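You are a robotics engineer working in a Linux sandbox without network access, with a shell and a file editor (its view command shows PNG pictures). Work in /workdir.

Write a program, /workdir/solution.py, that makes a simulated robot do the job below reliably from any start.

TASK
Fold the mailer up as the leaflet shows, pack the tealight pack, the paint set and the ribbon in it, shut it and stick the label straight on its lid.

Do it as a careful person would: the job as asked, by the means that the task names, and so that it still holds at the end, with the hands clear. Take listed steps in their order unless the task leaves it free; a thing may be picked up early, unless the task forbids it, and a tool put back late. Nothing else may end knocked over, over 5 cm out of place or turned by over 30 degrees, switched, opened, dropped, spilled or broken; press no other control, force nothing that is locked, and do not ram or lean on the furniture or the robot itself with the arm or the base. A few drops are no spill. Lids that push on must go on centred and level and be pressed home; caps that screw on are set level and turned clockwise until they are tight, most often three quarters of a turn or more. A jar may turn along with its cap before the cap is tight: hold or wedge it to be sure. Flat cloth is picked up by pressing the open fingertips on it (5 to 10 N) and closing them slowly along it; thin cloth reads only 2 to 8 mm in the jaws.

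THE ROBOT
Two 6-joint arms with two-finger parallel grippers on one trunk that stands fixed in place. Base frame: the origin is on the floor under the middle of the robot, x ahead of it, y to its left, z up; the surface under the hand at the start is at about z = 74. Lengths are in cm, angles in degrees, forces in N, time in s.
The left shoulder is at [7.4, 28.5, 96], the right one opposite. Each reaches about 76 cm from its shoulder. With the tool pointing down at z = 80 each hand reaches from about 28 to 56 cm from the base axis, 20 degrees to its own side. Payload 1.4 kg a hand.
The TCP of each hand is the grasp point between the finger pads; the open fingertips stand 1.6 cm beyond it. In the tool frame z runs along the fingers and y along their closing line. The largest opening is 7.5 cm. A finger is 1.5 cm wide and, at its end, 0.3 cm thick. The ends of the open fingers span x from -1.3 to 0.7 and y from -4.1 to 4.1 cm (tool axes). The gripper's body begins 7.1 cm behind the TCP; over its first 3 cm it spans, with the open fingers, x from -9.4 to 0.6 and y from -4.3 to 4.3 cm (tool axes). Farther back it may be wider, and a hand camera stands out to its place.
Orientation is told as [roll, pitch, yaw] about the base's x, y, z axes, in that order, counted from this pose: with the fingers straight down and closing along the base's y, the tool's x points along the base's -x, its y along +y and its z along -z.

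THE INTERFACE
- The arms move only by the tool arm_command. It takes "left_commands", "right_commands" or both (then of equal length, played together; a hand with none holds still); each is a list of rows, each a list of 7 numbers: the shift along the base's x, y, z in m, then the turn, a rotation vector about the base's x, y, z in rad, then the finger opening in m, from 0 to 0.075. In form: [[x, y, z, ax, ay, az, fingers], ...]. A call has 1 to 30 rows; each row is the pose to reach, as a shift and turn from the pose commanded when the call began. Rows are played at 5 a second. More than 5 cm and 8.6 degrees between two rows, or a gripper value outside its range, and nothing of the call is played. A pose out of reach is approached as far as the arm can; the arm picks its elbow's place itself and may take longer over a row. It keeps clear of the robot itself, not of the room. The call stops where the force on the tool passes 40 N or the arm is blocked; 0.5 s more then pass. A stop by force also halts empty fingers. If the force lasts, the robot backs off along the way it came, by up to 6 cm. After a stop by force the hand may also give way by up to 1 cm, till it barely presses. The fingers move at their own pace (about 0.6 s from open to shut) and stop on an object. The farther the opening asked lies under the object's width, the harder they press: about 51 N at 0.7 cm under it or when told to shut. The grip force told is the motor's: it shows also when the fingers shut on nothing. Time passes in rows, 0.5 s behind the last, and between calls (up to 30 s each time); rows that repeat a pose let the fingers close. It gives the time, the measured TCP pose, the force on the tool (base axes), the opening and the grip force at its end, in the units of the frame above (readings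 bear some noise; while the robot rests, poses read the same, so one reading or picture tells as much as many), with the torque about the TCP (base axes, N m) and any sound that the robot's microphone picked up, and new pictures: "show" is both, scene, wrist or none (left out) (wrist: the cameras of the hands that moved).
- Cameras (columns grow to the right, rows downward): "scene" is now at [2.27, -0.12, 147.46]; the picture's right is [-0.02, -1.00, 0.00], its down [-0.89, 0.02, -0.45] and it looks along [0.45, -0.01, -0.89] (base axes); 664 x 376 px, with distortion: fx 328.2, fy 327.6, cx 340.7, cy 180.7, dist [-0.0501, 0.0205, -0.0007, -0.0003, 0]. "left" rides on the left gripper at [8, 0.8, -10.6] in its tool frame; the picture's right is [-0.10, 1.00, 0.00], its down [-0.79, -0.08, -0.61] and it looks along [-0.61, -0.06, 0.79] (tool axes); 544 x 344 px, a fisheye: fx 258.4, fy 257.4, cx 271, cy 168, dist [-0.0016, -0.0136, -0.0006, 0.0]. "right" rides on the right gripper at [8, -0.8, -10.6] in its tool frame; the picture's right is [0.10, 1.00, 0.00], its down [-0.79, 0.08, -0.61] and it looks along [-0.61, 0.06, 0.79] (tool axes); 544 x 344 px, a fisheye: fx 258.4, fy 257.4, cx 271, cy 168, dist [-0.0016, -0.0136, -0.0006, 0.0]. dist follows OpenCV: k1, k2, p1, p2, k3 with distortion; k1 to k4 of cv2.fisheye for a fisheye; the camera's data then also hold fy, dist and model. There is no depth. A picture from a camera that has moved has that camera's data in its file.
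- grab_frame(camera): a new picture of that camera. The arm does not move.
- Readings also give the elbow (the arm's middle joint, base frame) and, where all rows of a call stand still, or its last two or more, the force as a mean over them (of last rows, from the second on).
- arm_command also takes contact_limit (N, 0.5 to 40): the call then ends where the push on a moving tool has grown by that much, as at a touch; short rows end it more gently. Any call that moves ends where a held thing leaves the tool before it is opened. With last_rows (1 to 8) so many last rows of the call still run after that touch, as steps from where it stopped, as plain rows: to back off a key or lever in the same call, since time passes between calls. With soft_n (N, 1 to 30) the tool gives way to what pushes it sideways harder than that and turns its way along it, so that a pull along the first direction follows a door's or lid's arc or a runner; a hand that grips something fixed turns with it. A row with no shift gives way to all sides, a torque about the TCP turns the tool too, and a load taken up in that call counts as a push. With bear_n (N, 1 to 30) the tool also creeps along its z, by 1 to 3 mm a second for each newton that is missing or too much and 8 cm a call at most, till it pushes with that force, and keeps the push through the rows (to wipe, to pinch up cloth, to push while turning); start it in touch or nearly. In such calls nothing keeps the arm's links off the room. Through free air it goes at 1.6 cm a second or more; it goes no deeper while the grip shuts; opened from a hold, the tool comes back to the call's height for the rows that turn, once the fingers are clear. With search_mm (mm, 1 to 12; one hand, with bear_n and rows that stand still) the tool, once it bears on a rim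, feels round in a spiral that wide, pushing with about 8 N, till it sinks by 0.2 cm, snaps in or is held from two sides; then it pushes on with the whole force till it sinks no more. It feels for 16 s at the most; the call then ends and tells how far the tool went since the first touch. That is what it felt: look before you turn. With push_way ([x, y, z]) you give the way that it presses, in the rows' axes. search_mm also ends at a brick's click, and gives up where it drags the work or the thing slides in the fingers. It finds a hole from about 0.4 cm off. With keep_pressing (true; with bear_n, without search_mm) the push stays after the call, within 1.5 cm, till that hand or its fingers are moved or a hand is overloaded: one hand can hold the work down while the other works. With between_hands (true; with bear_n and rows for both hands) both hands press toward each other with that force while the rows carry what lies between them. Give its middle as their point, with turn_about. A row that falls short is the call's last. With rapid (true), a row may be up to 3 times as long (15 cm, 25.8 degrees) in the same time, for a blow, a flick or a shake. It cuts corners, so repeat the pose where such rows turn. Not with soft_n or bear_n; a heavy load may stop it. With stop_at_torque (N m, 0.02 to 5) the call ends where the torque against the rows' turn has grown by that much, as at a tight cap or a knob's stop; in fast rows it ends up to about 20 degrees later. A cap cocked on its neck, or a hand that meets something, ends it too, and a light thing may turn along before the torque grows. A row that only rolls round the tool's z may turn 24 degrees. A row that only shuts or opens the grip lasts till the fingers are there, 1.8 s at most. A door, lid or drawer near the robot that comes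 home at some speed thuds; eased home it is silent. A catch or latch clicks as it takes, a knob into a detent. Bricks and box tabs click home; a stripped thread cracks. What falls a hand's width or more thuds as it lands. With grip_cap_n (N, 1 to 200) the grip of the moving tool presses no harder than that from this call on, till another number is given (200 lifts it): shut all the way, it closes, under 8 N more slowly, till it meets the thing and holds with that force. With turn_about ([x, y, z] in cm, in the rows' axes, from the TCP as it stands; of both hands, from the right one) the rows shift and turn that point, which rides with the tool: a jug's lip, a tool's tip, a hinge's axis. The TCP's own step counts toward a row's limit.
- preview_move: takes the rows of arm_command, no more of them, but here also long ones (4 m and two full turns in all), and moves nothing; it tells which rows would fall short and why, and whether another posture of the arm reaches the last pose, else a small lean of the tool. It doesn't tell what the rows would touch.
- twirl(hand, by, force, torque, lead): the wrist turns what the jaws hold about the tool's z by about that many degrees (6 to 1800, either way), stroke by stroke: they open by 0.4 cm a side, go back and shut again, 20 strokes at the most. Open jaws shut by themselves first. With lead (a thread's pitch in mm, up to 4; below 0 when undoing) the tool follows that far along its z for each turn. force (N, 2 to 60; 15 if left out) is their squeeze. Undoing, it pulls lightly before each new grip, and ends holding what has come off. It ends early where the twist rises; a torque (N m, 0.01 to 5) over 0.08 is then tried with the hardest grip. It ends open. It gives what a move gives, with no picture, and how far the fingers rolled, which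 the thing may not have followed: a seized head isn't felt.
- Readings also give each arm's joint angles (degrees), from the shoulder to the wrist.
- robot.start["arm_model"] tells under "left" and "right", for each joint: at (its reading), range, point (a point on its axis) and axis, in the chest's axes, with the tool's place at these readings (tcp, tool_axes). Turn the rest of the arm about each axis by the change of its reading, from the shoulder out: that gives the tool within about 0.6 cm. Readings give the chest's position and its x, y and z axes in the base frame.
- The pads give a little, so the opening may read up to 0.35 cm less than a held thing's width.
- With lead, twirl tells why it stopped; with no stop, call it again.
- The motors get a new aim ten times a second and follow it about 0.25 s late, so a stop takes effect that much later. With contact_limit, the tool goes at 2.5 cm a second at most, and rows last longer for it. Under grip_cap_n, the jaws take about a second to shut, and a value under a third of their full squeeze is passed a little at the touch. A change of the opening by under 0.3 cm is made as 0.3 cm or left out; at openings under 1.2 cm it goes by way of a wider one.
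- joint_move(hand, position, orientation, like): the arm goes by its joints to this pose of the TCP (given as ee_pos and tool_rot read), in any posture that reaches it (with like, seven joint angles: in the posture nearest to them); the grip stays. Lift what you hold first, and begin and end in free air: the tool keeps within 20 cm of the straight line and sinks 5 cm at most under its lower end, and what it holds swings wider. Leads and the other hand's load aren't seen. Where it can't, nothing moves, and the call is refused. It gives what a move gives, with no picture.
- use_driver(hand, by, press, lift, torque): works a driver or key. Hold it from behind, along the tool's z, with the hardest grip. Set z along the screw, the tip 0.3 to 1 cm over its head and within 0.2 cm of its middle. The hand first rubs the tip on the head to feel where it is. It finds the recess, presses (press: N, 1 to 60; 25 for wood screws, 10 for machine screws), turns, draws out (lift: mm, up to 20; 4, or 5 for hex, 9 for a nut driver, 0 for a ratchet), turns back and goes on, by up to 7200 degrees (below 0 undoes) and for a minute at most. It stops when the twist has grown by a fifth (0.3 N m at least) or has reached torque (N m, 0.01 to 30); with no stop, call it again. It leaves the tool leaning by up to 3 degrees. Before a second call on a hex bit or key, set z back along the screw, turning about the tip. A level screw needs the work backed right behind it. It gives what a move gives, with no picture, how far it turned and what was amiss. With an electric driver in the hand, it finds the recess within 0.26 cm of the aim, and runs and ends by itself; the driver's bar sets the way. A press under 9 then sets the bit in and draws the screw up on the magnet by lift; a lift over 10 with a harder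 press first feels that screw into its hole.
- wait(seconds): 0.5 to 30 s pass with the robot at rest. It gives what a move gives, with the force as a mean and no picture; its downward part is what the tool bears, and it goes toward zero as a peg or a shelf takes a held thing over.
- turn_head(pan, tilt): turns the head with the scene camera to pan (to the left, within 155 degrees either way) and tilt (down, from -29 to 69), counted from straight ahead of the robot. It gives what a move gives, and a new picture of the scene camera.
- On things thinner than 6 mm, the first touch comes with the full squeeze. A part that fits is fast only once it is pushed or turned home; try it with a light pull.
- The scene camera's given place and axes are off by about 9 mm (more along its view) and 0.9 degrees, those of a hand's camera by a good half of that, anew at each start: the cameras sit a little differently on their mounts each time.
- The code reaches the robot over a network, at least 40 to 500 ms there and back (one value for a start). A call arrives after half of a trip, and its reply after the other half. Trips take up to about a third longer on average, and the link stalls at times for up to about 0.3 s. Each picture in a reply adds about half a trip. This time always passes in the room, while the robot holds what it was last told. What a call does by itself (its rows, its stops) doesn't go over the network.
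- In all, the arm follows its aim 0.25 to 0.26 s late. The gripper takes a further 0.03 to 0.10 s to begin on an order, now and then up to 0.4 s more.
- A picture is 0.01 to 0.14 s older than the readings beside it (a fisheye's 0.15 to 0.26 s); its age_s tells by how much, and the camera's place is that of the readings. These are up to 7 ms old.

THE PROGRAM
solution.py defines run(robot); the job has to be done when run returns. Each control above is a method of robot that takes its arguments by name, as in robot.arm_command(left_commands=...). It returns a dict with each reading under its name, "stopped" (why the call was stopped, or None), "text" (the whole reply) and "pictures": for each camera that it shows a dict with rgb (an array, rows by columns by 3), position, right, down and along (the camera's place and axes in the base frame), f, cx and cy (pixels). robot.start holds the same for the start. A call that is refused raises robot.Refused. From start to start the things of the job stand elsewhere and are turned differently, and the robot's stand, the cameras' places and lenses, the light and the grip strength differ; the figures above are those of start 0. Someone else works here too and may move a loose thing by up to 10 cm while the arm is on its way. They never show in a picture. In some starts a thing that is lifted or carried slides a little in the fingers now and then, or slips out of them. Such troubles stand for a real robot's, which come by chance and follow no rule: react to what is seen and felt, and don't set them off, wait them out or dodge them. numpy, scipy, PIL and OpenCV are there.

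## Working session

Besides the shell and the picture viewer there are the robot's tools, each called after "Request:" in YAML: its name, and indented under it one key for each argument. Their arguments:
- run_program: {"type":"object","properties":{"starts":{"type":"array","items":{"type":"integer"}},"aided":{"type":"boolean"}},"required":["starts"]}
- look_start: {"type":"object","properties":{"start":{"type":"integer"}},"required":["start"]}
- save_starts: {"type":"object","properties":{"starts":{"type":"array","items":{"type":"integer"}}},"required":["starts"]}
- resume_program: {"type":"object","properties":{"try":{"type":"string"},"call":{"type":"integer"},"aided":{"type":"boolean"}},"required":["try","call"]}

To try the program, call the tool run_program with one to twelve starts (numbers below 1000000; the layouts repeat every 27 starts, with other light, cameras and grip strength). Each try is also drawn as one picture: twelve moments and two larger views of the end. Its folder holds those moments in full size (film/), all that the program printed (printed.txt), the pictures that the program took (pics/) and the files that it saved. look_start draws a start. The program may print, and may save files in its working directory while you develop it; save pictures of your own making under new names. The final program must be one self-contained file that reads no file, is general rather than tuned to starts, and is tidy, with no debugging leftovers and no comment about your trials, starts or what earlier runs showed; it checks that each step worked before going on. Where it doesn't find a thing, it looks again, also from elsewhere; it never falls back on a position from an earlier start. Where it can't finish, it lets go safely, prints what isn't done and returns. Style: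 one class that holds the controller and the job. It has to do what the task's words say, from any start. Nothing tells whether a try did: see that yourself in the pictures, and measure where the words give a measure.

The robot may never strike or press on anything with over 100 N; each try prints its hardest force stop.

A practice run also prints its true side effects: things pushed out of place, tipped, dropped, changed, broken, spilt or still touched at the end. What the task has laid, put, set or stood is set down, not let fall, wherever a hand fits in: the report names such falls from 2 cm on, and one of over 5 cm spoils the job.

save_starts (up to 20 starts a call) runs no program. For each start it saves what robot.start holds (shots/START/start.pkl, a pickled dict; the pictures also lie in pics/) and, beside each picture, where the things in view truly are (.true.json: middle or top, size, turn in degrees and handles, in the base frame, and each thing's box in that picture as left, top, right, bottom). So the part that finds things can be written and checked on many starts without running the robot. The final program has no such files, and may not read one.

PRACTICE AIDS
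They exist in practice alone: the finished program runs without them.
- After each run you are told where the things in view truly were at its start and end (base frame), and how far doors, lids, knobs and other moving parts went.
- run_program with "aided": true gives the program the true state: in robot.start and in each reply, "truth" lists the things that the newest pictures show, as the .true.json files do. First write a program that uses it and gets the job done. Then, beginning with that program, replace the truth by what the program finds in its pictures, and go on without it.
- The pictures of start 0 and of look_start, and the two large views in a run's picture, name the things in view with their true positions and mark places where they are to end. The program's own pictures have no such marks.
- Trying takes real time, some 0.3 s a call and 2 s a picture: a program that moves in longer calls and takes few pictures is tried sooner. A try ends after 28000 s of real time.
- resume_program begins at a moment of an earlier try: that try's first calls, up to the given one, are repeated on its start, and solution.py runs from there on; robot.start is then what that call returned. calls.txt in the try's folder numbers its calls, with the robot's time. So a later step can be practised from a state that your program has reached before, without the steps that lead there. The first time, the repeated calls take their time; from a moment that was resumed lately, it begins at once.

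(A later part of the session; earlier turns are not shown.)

```bash
cd /workdir; cat src/4_fold.py
```

```text
    # ---------------------------------------------------------------- placing the blank, raising the front wall

    def front_hand(self, box):
        """The hand that can best raise the front wall of a blank that lies there, and how far that is within reach."""
        def margin(hand):
            goals = [self.placed(goal, box) for goal in (
                self.straddle(hand, -5, 24, grip=7.4), self.pinch(hand, 50, station=4), self.straddle(hand, 43),
                self.pinch(hand, 120, station=4))]
            return min(self.margin(hand, *goals), np.inf if self.clear_of_trunk(hand, goals[:2]) else -0.1)

        return max(((hand, margin(hand)) for hand in HANDS), key=lambda item: item[1])

    def slide_blank(self):
        """Presses the open fingers on the blank and slides it, turned as it is, till its front wall is within reach."""
        x, y, yaw = self.box
        if 0 < x - max(38.8 + 0.3 * max(y - 6, 0), self.nearest - 1.5) < 4.5 and self.front_hand(self.box)[1] > 0:
            return
        spots = [[ahead, np.clip(y, -9, 9), yaw] for ahead in (40, 41, 42)]
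        goal = self.choose_place(ROOM_BLANK, next((spot for spot in spots if self.front_hand(spot)[1] > 0), spots[0]))
        for _ in range(3):
            if np.linalg.norm((goal - self.box)[:2]) < 1.2:
                return
            touches = {hand: waypoint([1, 0, CARD] - 0.65 * rot[:, 0], rot, 7.5, -5 * UP)
                       for hand in HANDS for rot in [lean(hand, 90, 30, 0)]}
            hand = max(HANDS, key=lambda hand: self.margin(hand, *(self.placed(touches[hand], box)
                                                                   for box in (self.box, goal))))
            arm, touch = self.arms[hand], touches[hand]
            self.approach(hand, beside(touch, 8 * UP, free=True))
            self.work(hand, [beside(touch, UP), {**touch, "step": 1}])
            arm.held_box = self.box
            for _ in range(6):
                miss = (goal - self.box) * [1, 1, 0]
                if np.linalg.norm(miss) < 0.5:
                    break
                arm.held_box = arm.held_box + miss * min(1.3, 4 / np.linalg.norm(miss))
                self.work(hand, touch, step=1.2, rest=3)
                self.locate()
            arm.held_box = None
            self.work(hand, [touch, beside(touch, UP), beside(touch, 8 * UP)])
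            self.stand_by(hand)
            self.locate()
        raise RuntimeError("the blank didn't slide to its place")

    def stand_by(self, *hands):
        """Takes hands aside, out of the scene camera's view of the mailer."""
        goals = {hand: waypoint([-3, 28 * SIDE[hand], 17], lean(hand, 45, 25, 15), free=True) for hand in hands}
        self.take_aside(goals, lambda hand: [np.clip(self.box[0], 38, 42), np.clip(self.box[1], -8, 8), 0])

    def approach(self, hand, path, *loose):
        """Brings a hand near the mailer, and follows it if it has been moved meanwhile."""
        for _ in range(3):
            self.work(hand, path, step=3.5, rest=2)
            if self.locate(*loose) < 1.5:
                return

    @staticmethod
    def front_axes(hand, angle):
        """The ways up the front wall, into the mailer and along the crease away from that hand."""
        return np.array([[-cos(angle), 0, sin(angle)], [sin(angle), 0, cos(angle)], [0, -SIDE[hand], 0]])

    def straddle(self, hand, angle, press=0, lift=0, span=6.8, **more):
        """One finger stands on the base just behind the front crease, the other at the front wall's edge."""
        up, into, along = self.front_axes(hand, angle)
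        rot, heel = facing(along * sin(25) - into * cos(25), -along), [-5.05, 0, CARD] - 4 * along
        tip, force = heel + up * span / 2 - 0.65 * rot[:, 0], [3 if lift else 0, 0, -press]
        return waypoint(tip, rot, push=np.r_[force, np.cross(heel - tip, force) + [0, lift, 0]], **more)

    def pinch(self, hand, angle, press=0, lift=0, height=3.25, station=6, **more):
        """The fingers have the front wall between them, press its crease on the table and bend it with lift."""
        up, _, along = self.front_axes(hand, angle)
        force = -press * UP
        return waypoint([-5.62, 0, CARD / 2] - station * along + height * up,
                        facing(along * sin(30) - up * cos(30), -along),
                        push=np.r_[force, np.cross(-height * up, force) + [0, lift, 0]], **more)

    def lift_front_edge(self, hand, tilt, squeeze):
        """Nips the flat front wall between its edge and the base and tilts it up; tells whether it came."""
        top = next((angle for angle in (51, 47, 43)
                    if self.margin(hand, self.placed(self.straddle(hand, angle), self.box)) > 0.5), 39)
        flat = self.straddle(hand, tilt, span=7.2, grip=7.4)
        self.approach(hand, beside(flat, 7 * UP, free=True), "front")
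        self.work(hand, beside(flat, 1.5 * UP))
        self.settle(hand)
        self.work(hand, [{**flat, "step": 0.7}, self.straddle(hand, tilt, 20, span=7.2, grip=7.4)])
        self.work(hand, [dict(grip=6.9), dict(rows=2), self.straddle(hand, tilt + 1.5, 24, grip=6.9, rows=2)],
                  grip_cap_n=squeeze)
        self.work(hand, dict(grip=0), rest=5)
        for angles, rest in zip(np.split(np.linspace(3, top, 8), [3, 5]), (1, 1, 10)):
            self.work(hand, [self.straddle(hand, angle, 24, min(28, 10 + 2 * angle), rows=3) for angle in angles],
                      rest=rest)
            lifted, reached = self.width(hand) > 5, angles[-1]
            if not lifted:
                break
        self.work(hand, self.straddle(hand, reached, 10, grip=7.5 * lifted), rest=4)
        self.work(hand, [self.straddle(hand, reached, grip=7.5 * lifted),
                         beside(self.straddle(hand, min(reached, 30), grip=7.5), 5 * UP)], grip_cap_n=200)
        self.angles["front"] = 25 if lifted else 8
        self.locate("front")
        return self.angles["front"] > 15

    def carry(self, hand, hold):
        """The hand that has the mailer in this hold carries it to its place, and again if it has slid or slipped."""
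        arm, goal = self.arms[hand], self.place
        hold = beside(hold, (self.local(self.where(hand)) - hold["tip"]) * UP)
        for _ in range(3):
            if (abs(self.place - self.box) < [0.8, 1.2, 3]).all() or self.width(hand) < 0.12:
                break
            lifted = beside(hold, 0.5 * UP, step=1.2)
            self.work(hand, lifted)
            self.box, arm.held_box = self.place, goal
            self.work(hand, lifted, rest=2)
            self.settle(hand)
            self.work(hand, {**hold, "push": -6 * UP}, rest=2)
            self.locate()
            goal = goal + np.clip(self.place - self.box, [-2, -2, -6], [2, 2, 6])
        if self.width(hand) < 0.12:
            raise RuntimeError("the mailer slipped out of the fingers")

    def bend_front(self, hand):
        """Takes the lifted front wall between the fingers and bends it well over; tells whether it was caught."""
        def pinch(*args, **more):
            return self.pinch(hand, *args, station=4, **more)

        slope = np.clip(self.angles["front"] + 29, 48, 60)
        under = -0.8 * self.front_axes(hand, slope)[1]
        self.work(hand, [pinch(70, height=10, grip=5.4), beside(pinch(slope, height=7.3, grip=5.4), 1.4 * under),
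                         beside(pinch(slope, height=3.5, grip=5.4), under, step=1)])
        self.work(hand, pinch(slope, 2, 20, 3.5, rows=5), rest=5)
        pinched = self.width(hand) > 0.12
        if pinched:
            self.work(hand, [pinch(angle, 6, 30, 3.5) for angle in range(65, 121, 5)], rest=3)
            self.work(hand, [pinch(angle, 0, 0, 3.8) for angle in (110, 100, 90)])
            self.angles["front"], height = 90, self.where(hand)[2] - TABLE
            self.locate()
            self.carry(hand, pinch(90))
            self.work(hand, [pinch(angle, 2, 0, height) for angle in (90, 78, 70, 64)])
            self.angles["front"] = 62
        self.release_front(hand, 62, 4)
        return pinched

    def hold_front(self):
        """The left hand takes the front wall, unless it has it, and holds it upright on the table at its place."""
        for _ in range(3):
            if self.arms["left"].held_box is not None:
                break
            self.approach("left", self.pinch("left", max(self.angles["front"], 75), height=13, grip=3, free=True))
            angle = self.angles["front"]
            self.work("left", self.pinch("left", angle, height=7.3, grip=3))
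            self.settle("left")
            self.work("left", [self.pinch("left", angle, grip=3, step=1.5), dict(grip=0, rows=2)], rest=3)
            if 0.12 < self.width("left") < 0.7:
                self.arms["left"].held_box, self.angles["front"] = self.box, 90
                self.work("left", [self.pinch("left", to, 6, 18 * (angle < 80)) for to in np.linspace(angle, 90, 3)])
            else:
                self.release_front("left", angle)
        if self.arms["left"].held_box is None:
            raise RuntimeError("the front wall can't be held")
        self.locate()
        self.carry("left", self.pinch("left", 90))
        self.work("left", self.pinch("left", 87, 10, 16))

    def release_front(self, hand="left", angle=90, station=6):
        self.work(hand, [dict(push=(0, 0, 0)), dict(grip=3.2)], rest=3)
        self.work(hand, [self.pinch(hand, angle, height=7.5, station=station, grip=3.2),
                         self.pinch(hand, max(angle, 75), height=13, station=station, grip=3.2)])
        self.arms[hand].held_box = None

    def fold_front(self):
        """Bends the front wall so far that it can be held by its faces."""
        yaw = -3 * max(self.nearest - 39.5, 0)
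        self.place = self.choose_place(ROOM_RIGHT, [39.5, np.clip(self.box[1], -1, 3), yaw], 1.1)
        for tilt, squeeze in ((-5, 13), (-6, 16), (-4, 11)):
            self.locate("front")
            self.slide_blank()
            hand = self.front_hand(self.box)[0]
            self.stand_by(*HANDS)
            bent = (self.angles["front"] > 15 or self.lift_front_edge(hand, tilt, squeeze)) and self.bend_front(hand)
            if hand == "right" or not bent:
                self.stand_by(hand)
            if bent:
                self.locate("front")
                return
        raise RuntimeError("the front wall's edge can't be lifted")

    # ---------------------------------------------------------------- back wall, ears and side walls

    def under_lid(self, angle, effort=1):
        """The right fingertips push the lid, and with it the back wall, from behind."""
        radius, yaw, out, back, gap = (np.interp(angle, [23, 45, 65, 90, 120], keys) for keys in (
            [16.2, 12.6, 10.5, 9.8, 8.3], [13, 7, 3, 0, 0], [70, 70, 70, 66, 55], [4, 4, 3, 0, 0],
            [1.6, 1.5, 1.3, 0.9, 0.5]))
        return self.poke("lid", 5.62 + radius, -6, {"back": angle}, turn([0, 0, -yaw]) @ lean("right", 0, out, back),
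                         gap, effort * (0.24 * angle + 4.2) / radius)

    def behind_back(self, angle, force):
        out, gap = (np.interp(angle, [90, 120, 150, 165], keys) for keys in ([58, 50, 26, 12], [0.8, 0.5, 0.3, 0.2]))
        return self.poke("back", 10.92, -5, {"back": angle}, lean("right", 0, out, 0), gap, force)

    def raise_lid(self, pivot):
        """Tips the blank over the line at v = pivot to get under the lid, and pushes it up and well over."""
        hold, under = partial(self.pinch, "left"), self.under_lid(23, 0)
        self.hold_front()
        self.work("left", hold(80, 0, 8))
        self.locate()
        most = next((roll for roll in (24, 22) if self.margin(
            "left", self.placed(rolled(hold(80), roll, pivot), self.box_for("left"))) > -2), 20)
        self.work(left=[rolled(hold(80, 0, 8), roll, pivot) for roll in (8, 16, most)],
                  right=backed(under, 12, free=True))
        self.work("right", [beside(under, [-2, -9.5, -1.5]), under])
        self.work(left=[rolled(hold(80, 0, 8), 16, 14.6), rolled(hold(82, 0, 10), 8, 14.6), hold(85, 12, 15)],
                  right=[under, under, self.under_lid(23)])
        self.work(left=hold(90, 12, 35), right=[self.under_lid(angle) for angle in (33, 45, 60, 75, 88, 100)])
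        self.work(left=[hold(80, 10, 18), hold(65, 8, 5), hold(58, 6, 5), hold(56, 4, 5)],
                  right=[self.under_lid(110), *(self.behind_back(angle, angle / 20) for angle in (120, 130, 140))])

    def fold_back(self):
        """Bends the back wall so far over that it stays upright; a hand that has missed the lid overshoots."""
        def bent():
            u, _, height = self.local(self.where("right"))
            return atan(height, u - 5.62)

        hold = partial(self.pinch, "left")
        for pivot in (15.5, 21):
            self.raise_lid(pivot)
            caught = bent() < 150
            for angle, force in ((150, 12), (158, 17), (161, 20), (163, 22), (166, 24), (168, 27)) * int(caught):
                self.work("right", self.behind_back(angle, force), rest=3)
                if bent() > 156.5 or np.linalg.norm(self.arms["right"].sent[0] - self.read_pose("right")[0]) > 12:
                    break
            self.work("right", {}, rest=12)
            self.work(right=[*(self.behind_back(angle, (angle - 80) / 15) for angle in (150, 135, 120, 105)),
                             self.under_lid(85, 0), self.under_lid(65, 0), backed(self.under_lid(65), 10)],
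                      left=[hold(56, 4, 5), hold(60, 7, 5), hold(66, 10, 10), hold(75, 10, 14), hold(90, 10, 18)])
            if caught:
                self.angles.update(back=92, lid=-12, left_back_ear=-33, right_back_ear=-33)
                self.locate("lid", "left_back_ear", "right_back_ear")
                return
        raise RuntimeError("the fingers don't get under the lid")

    def fold_flap(self, name, fold):
        """Folds an ear or a wing, and once more if it hasn't stayed."""
        for _ in range(2):
            fold(name.split("_")[0])
            self.angles[name] = 90
            self.locate("lid")
            if self.is_bent(name):
                return
        raise RuntimeError("it doesn't stay bent")

    def fold_front_ear(self, hand):
        ear = hand + "_front_ear"

        def push(angle, force=0):
            return self.poke(ear, -8.62, 12.95 * SIDE[hand], {"front": 90, ear: angle}, lean(hand, 90, 25, 0),
                             np.interp(angle, [90, 150], [0.9, 0.5]), force)

        self.steady_for(hand)
        self.approach(hand, backed(push(-25), 9, free=True))
        self.work(hand, [push(-25), *(push(angle, 1 + angle / 70) for angle in [*range(0, 166, 15), 170])], rest=4)
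        self.work(hand, [*map(push, (150, 130, 110, 90, 70)), backed(push(70), 9)])

    def fold_back_ear(self, hand):
        """Swings the ear forward from behind, then takes a new hold to push it round to the inside."""
        ear, side = hand + "_back_ear", SIDE[hand]

        def swing(angle, force=0):
            yaw, out, back, u, v, gap = (np.interp(angle, [-25, 5, 50, 90], keys) for keys in (
                [0, -10, -15, -15], [55, 52, 52, 56], [0, 0, 3, 8], [7.1, 7.1, 7.5, 8], [11.9, 12.4, 13.1, 13.25],
                [1.2, 1.1, 1, 0.9]))
            return self.poke(ear, u, v * side, {"back": 89, ear: angle}, lean(hand, yaw, out, back), gap, force)

        def push(angle, force=0):
            out, back, u, wall, gap = (np.interp(angle, [20, 60, 90, 120, 150], keys) for keys in (
                [30, 28, 25, 22, 20], [28, 25, 22, 22, 22], [9, 9, 8.8, 8.4, 7.8], [88, 88, 86, 82, 79],
                [1.5, 1.7, 1.6, 1, 0.5]))
            return self.poke(ear, u, 13.25 * side, {"back": wall, ear: angle}, lean(hand, 100, out, back), gap, force)

        behind = {**swing(-25), "tip": np.array([10.8, 12 * side, 1.7])}
        self.steady_for(hand)
        self.approach(hand, beside(behind, [-3, 8 * side, 12], free=True), "lid")
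        self.work(hand, [beside(behind, [0, 3.5 * side, 9]), beside(behind, [0, side, 2.5]), behind,
                         *(swing(angle, 0.5 + angle / 70) for angle in (-20, 5, 25, 45, 65, 85))], rest=2)
        self.work(hand, [swing(60), swing(30), beside(swing(20), [0, 2.5 * side, 8]), backed(push(20), 9), push(20)])
        self.work(hand, [push(angle, 1 + angle / 70) for angle in (40, 60, 75, 90, 105, 120, 135, 150)], rest=8)
        self.work(hand, [*map(push, (130, 110, 90, 70)), backed(push(70), 8)])

    def straighten_back(self):
        """Sets the back wall upright by the lid's edge, and bends the right wing back out of the side flap's way."""
        def fork(lid, yaw, grip, gap, force=0):
            rot = turn([0, 0, yaw]) @ sideways("right", 50, lid)
            return self.poke("lid", 16.5, -7.9, {"back": 83, "lid": lid}, rot, gap, force, grip, 1)

        around, loose = fork(-15, 0, 7.5, 4.5), fork(-12, 0, 5.5, 2.8)
        self.hold_front()
        self.work("right", [beside(around, [0, -10, 2], free=True), around, fork(-8, 15, 3.5, 0.8),
                            fork(-3, 25, 0.9, 0.15, 2)], rest=4)
        self.work("right", [fork(-8, 15, 4, 1.8), loose, beside(loose, [0, -10, 2])])
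        self.angles["left_back_ear"] = -33
        self.locate("lid")

    @staticmethod
    def wall_grip(hand, height=2.2, press=0, **more):
        """The fingers reach down on both sides of that hand's finished side wall."""
        return waypoint([-0.3, 9.47 * SIDE[hand], height], lean(hand, 0, 0, 32), push=-press * UP, **more)

    def side_poke(self, hand, outer, inner, out, grip, gap, force, radius=4.3):
        """The inner finger pushes the side flap's last panel, with its first and its other creases bent this far."""
        angles = {hand + "_outer": outer, hand + "_top": inner / 2, hand + "_inner": inner / 2}
        return self.poke(hand + "_inner", -1.3, SIDE[hand] * (16.83 + radius), angles, lean(hand, 0, out, 34), gap,
                         force, grip, SIDE[hand], step=1.2)

    def lift_side(self, hand):
        """Tips the mailer to get under the side flap and raises it."""
        holder, under = OTHER[hand], self.side_poke(hand, 20, 12, 50, 0, 1, 0, 4)
        if holder == "left":
            tip_up = [rolled(self.pinch(holder, 82, 0, 8), angle, 14.6) for angle in (8, 16)]
            set_down = [rolled(self.pinch(holder, 86, 0, 15), 8, 14.6), self.pinch(holder, 86, 12, 18)]
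        else:
            tip_up = [rolled(self.wall_grip(holder, press=3), angle, -9.97) for angle in (7, 14)]
            set_down = [rolled(self.wall_grip(holder, press=5), 7, -9.97), self.wall_grip(holder, press=10)]
        aside = waypoint([-3, 30 * SIDE[hand], 16], under["rot"], free=True)
        self.work(**{holder: tip_up, hand: [aside, backed(under, 7)]})
        self.work(hand, under)
        self.work(holder, set_down)
        self.angles.update({f"{hand}_outer": 17, f"{hand}_top": 8, f"{hand}_inner": 7})
        self.locate()

    def roll_side(self, hand):
        """Rolls the side flap over the ears; if it has sprung back curled, the outer finger first sets it upright."""
        def prop(outer, out, grip, gap, force):
            return self.poke(hand + "_outer", -1.3, 14.4 * SIDE[hand], {hand + "_outer": outer},
                             lean(hand, 0, out, 34), gap, force, grip, -SIDE[hand], step=1.2)

        roll = partial(self.side_poke, hand)
        if self.angles.get(hand + "_outer", 0) < 30:
            self.lift_side(hand)
            path = [roll(45, 25, 45, 0, 0.8, 0.8), roll(70, 40, 35, 0, 0.6, 1.2), roll(88, 55, 25, 2, 0.4, 1.6),
                    roll(90, 80, 20, 6, 0.3, 2), roll(90, 105, 15, 5.8, 0.3, 2)]
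        else:
            path = [prop(40, 52, 7.5, 1.8, 0), prop(55, 48, 7.5, 0.5, 1), prop(75, 38, 7.5, 0.3, 2),
                    prop(90, 25, 6.5, 0.2, 3), prop(90, 13, 5, 0.2, 3)]
            self.approach(hand, backed(path[0], 6, free=True, step=3))
        self.angles.update({f"{hand}_outer": 46, f"{hand}_top": 50, f"{hand}_inner": 50})
        self.work(hand, path + [roll(90, 130, 10, 4.6, 0.3, 1), self.wall_grip(hand, 2.6, 1, grip=3.8)])

    def press_tabs(self, hand):
        """The fingers keep the rolled wall shut while the palm presses its top, till both tabs click into the base."""
        def palm(height, press=0, **more):
            return waypoint([2.8, 9.47 * SIDE[hand], height], lean(hand, 0, 0, 45), **more,
                            push=[0, 0, -press, 0, -6.5 * press, 0])

        self.clicks = 0
        for height in (2.6, 3.4, 2.4, 3.4):
            self.work(hand, palm(height, grip=3.4), rest=2, grip_cap_n=200)
            self.work(hand, palm(height), rest=3)
            if not 0.5 < self.width(hand) < 1.3:
                continue
            self.work(hand, palm(1.6, 2), rest=4, grip_cap_n=4)
            for press in (14, 20, 26):
                if self.clicks < 2:
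                    self.work(hand, palm(1.2, press), rest=3)
            self.work(hand, palm(2))
            if self.clicks >= 2:
                self.work(hand, palm(2.2, grip=2), rest=2, grip_cap_n=200)
                self.work(hand, palm(1.2, 22, grip=2), rest=3)
                self.work(hand, [palm(2.4, grip=3), self.wall_grip(hand, 4, grip=3), self.wall_grip(hand, 9, grip=3)])
                self.angles.update({f"{hand}_{name}": 90 for name in ("outer", "top", "inner")})
                return
        self.work(hand, [palm(2.6, grip=4), self.wall_grip(hand, 3, grip=5), self.side_poke(hand, 80, 105, 15, 6, 1, 0),
                         self.side_poke(hand, 50, 85, 25, 6, 2, 0)], grip_cap_n=200)
        raise RuntimeError(f"the {hand} wall's tabs didn't click home")

    def fold_side(self, hand):
        self.steady_for(hand)
        self.roll_side(hand)
        self.press_tabs(hand)
        self.locate("lid")

    def hold_tray(self):
        """The right hand takes the finished side wall, unless it has it, and holds the mailer down at its place."""
        for _ in range(3):
            if self.arms["right"].held_box is not None:
                break
            self.approach("right", self.wall_grip("right", 9, grip=3, free=True), "lid")
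            self.work("right", self.wall_grip("right", grip=3, step=1.5))
            self.work("right", self.wall_grip("right"), rest=3)
            if 0.5 < self.width("right") < 1.3:
                self.arms["right"].held_box = self.box
            else:
                self.let_go_of_tray()
        if self.arms["right"].held_box is None:
            raise RuntimeError("the side wall can't be held")
        self.locate()
        self.carry("right", self.wall_grip("right"))
        self.work("right", self.wall_grip("right", press=10))

    def steady_for(self, hand):
        """The other hand holds the mailer down while this one folds."""
        return self.hold_front() if hand == "right" else self.hold_tray()

    def let_go_of_tray(self):
        self.work("right", [self.wall_grip("right"), dict(grip=3)], rest=2)
        self.work("right", self.wall_grip("right", 10, grip=3))
        self.arms["right"].held_box = None

    def change_hands(self):
        if self.arms["left"].held_box is not None:
            self.release_front()
        self.stand_by(*HANDS)
        self.place = self.choose_place(ROOM_LEFT, [39, np.clip(self.box[1], -6, 2), 0])
        self.hold_tray()

    def place_tray(self):
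        """Sees to it that the finished mailer stands free where both arms reach it well."""
        if self.arms["right"].held_box is not None:
            self.stand_by("left")
            self.let_go_of_tray()
        self.place = self.choose_place(ROOM_TRAY, [40, np.clip(self.box[1], -6, -1), 0], shoulder=-1)
        if (abs(self.place - self.box) > [1.5, 2, 5]).any():
            self.hold_tray()
            self.let_go_of_tray()
            self.park("right")
```

```bash
cd /workdir; ls runs/139_start202 runs/139_start202/film; ls runs/139_start202/pics | tr '\n' ' '; sed -n 120,220p runs/139_start202/calls.txt | tr '\n' ';'
```

```text
runs/139_start202:
calls.txt
film
film.png
pics
printed.txt
solution.py

runs/139_start202/film:
00_0s.png
01_15s.png
02_54s.png
03_74s.png
04_78s.png
05_94s.png
06_112s.png
07_121s.png
08_134s.png
09_163s.png
10_194s.png
11_195s.png
000_left.json 000_left.png 000_right.json 000_right.png 000_scene.json 000_scene.png 003_scene.json 003_scene.png 004_scene.json 004_scene.png 008_left.json 008_left.png 011_left.json 011_left.png 015_left.json 015_left.png 018_left.json 018_left.png 022_left.json 022_left.png 025_left.json 025_left.png 029_left.json 029_left.png 032_left.json 032_left.png 038_right.json 038_right.png 042_right.json 042_right.png 046_right.json 046_right.png 049_right.json 049_right.png 053_right.json 053_right.png 056_right.json 056_right.png 060_right.json 060_right.png 063_right.json 063_right.png 067_scene.json 067_scene.png 068_scene.json 068_scene.png 071_scene.json 071_scene.png 072_scene.json 072_scene.png 073_scene.json 073_scene.png 078_scene.json 078_scene.png 079_scene.json 079_scene.png 082_scene.json 082_scene.png 087_scene.json 087_scene.png 090_scene.json 090_scene.png 093_scene.json 093_scene.png 096_scene.json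 096_scene.png 099_scene.json 099_scene.png 118_scene.json 118_scene.png 121_scene.json 121_scene.png 122_scene.json 122_scene.png 123_scene.json 123_scene.png 134_scene.json 134_scene.png 135_scene.json 135_scene.png 138_scene.json 138_scene.png 143_scene.json 143_scene.png 146_scene.json 146_scene.png 149_scene.json 149_scene.png 154_scene.json 154_scene.png 161_scene.json 161_scene.png 189_scene.json 189_scene.png 190_scene.json 190_scene.png 208_scene.json 208_scene.png 211_scene.json 211_scene.png 212_scene.json 212_scene.png 226_scene.json 226_scene.png 120 115.3 s preview_move;121 116.3 s arm_command;122 116.4 s grab_frame;123 116.6 s grab_frame;124 116.8 s preview_move;125 121.0 s arm_command;126 121.1 s grab_frame;127 121.3 s preview_move;128 123.1 s arm_command;129 123.2 s preview_move;130 125.0 s arm_command;131 125.1 s grab_frame;132 125.3 s preview_move;133 126.9 s arm_command;134 127.0 s grab_frame;135 127.2 s preview_move;136 128.6 s arm_command;137 128.7 s grab_frame;138 128.9 s preview_move;139 131.1 s arm_command;140 131.2 s preview_move;141 133.8 s arm_command;142 133.8 s grab_frame;143 134.0 s preview_move;144 134.1 s preview_move;145 134.2 s preview_move;146 136.8 s arm_command;147 136.9 s preview_move;148 140.2 s arm_command;149 140.2 s grab_frame;150 140.5 s preview_move;151 141.9 s arm_command;152 142.0 s preview_move;153 143.0 s arm_command;154 143.1 s preview_move;155 144.1 s arm_command;156 144.2 s preview_move;157 144.3 s preview_move;158 147.3 s arm_command;159 147.4 s preview_move;160 147.5 s preview_move;161 147.6 s preview_move;162 149.4 s arm_command;163 149.5 s preview_move;164 149.6 s preview_move;165 149.7 s preview_move;166 155.3 s arm_command;167 155.4 s preview_move;168 155.5 s preview_move;169 155.6 s preview_move;170 158.2 s arm_command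;171 158.3 s preview_move;172 160.9 s arm_command;173 161.0 s preview_move;174 162.9 s arm_command;175 163.1 s grab_frame;176 163.2 s grab_frame;177 164.7 s preview_move;178 166.5 s arm_command;179 166.6 s preview_move;180 168.0 s arm_command;181 168.1 s preview_move;182 170.1 s arm_command;183 170.2 s preview_move;184 171.6 s arm_command;185 171.7 s preview_move;186 173.7 s arm_command;187 173.8 s preview_move;188 178.0 s arm_command;189 178.8 s joint_move;190 178.9 s preview_move;191 181.5 s arm_command;192 182.3 s joint_move;193 182.4 s grab_frame;194 183.0 s preview_move;195 184.0 s arm_command;196 184.1 s grab_frame;197 184.3 s grab_frame;198 185.8 s preview_move;199 187.6 s arm_command;200 187.7 s preview_move;201 189.0 s arm_command;202 189.1 s preview_move;203 190.5 s arm_command;204 190.6 s preview_move;205 191.6 s arm_command;206 192.4 s joint_move;207 192.5 s preview_move;208 193.5 s arm_command;209 194.4 s joint_move;210 194.5 s grab_frame;
```

View /workdir/runs/139_start202/film.png

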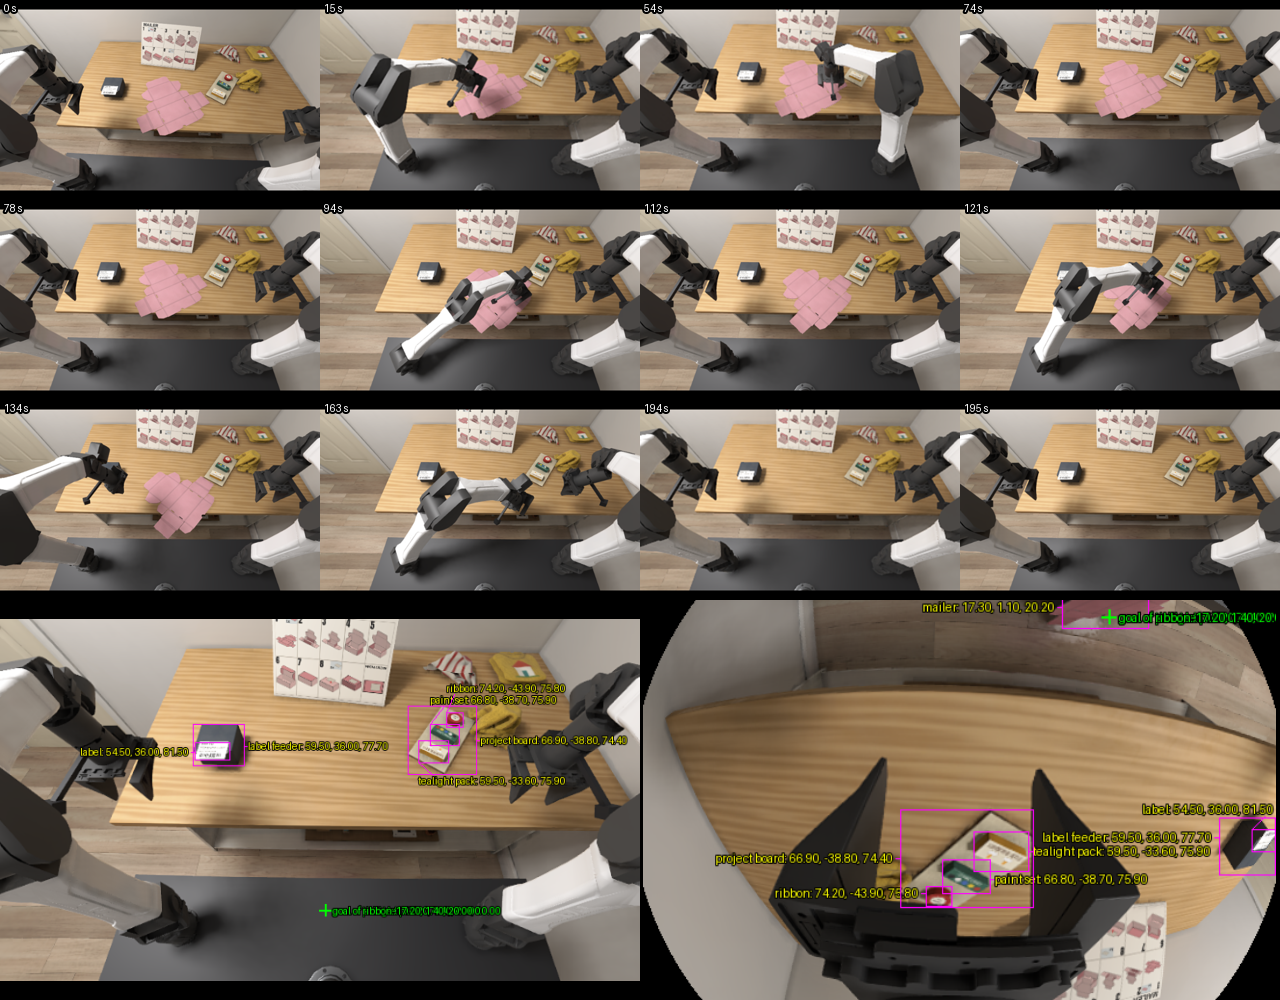

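```bash
cd /workdir; cat crop.py; python crop.py runs/139_start202 100,60,600,376 0.8 4 67 78 82 87 90 93 96 99 118 121 134 138 143 146 149 154 161 189 190 208
```

```text
import sys,glob
from PIL import Image, ImageDraw
# crop.py RUNDIR x0,y0,x1,y1 scale cols names...
d='runs/'+sys.argv[1]; box=tuple(map(int,sys.argv[2].split(','))); sc=float(sys.argv[3]); cols=int(sys.argv[4]); T=[]
for n in sys.argv[5:]:
    f=(glob.glob(f'{d}/film/{n[1:]}_*.png') if n[0]=='f' else glob.glob(f'{d}/pics/{n}_*.png'))[0]
    im=Image.open(f).convert('RGB')
    if 'left' not in f and 'right' not in f: im=im.crop(box)
    im=im.resize((int((box[2]-box[0])*sc),int((box[3]-box[1])*sc)),Image.LANCZOS)
    ImageDraw.Draw(im).text((3,3),f.split('/')[-1],fill=(0,0,255)); T.append(im)
w,h=T[0].size; M=Image.new('RGB',(w*cols,h*((len(T)+cols-1)//cols)))
for i,t in enumerate(T): M.paste(t,(i%cols*w,i//cols*h))
M.save('view/a.png')Traceback (most recent call last):
  File "/workdir/crop.py", line 6, in <module>
    f=(glob.glob(f'{d}/film/{n[1:]}_*.png') if n[0]=='f' else glob.glob(f'{d}/pics/{n}_*.png'))[0]
      ~~~~~~~~~~~~~~~~~~~~~~~~~~~~~~~~~~~~~~~~~~~~~~~~~~~~~~~~~~~~~~~~~~~~~~~~~~~~~~~~~~~~~~~~~^^^
IndexError: list index out of range
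```

```bash
cd /workdir; python crop.py 139_start202 180,60,520,300 0.9 4 067 078 082 087 090 093 096 099 118 121 134 138 143 146 149 154 161 189 190 208
```

```text
(no output)
```

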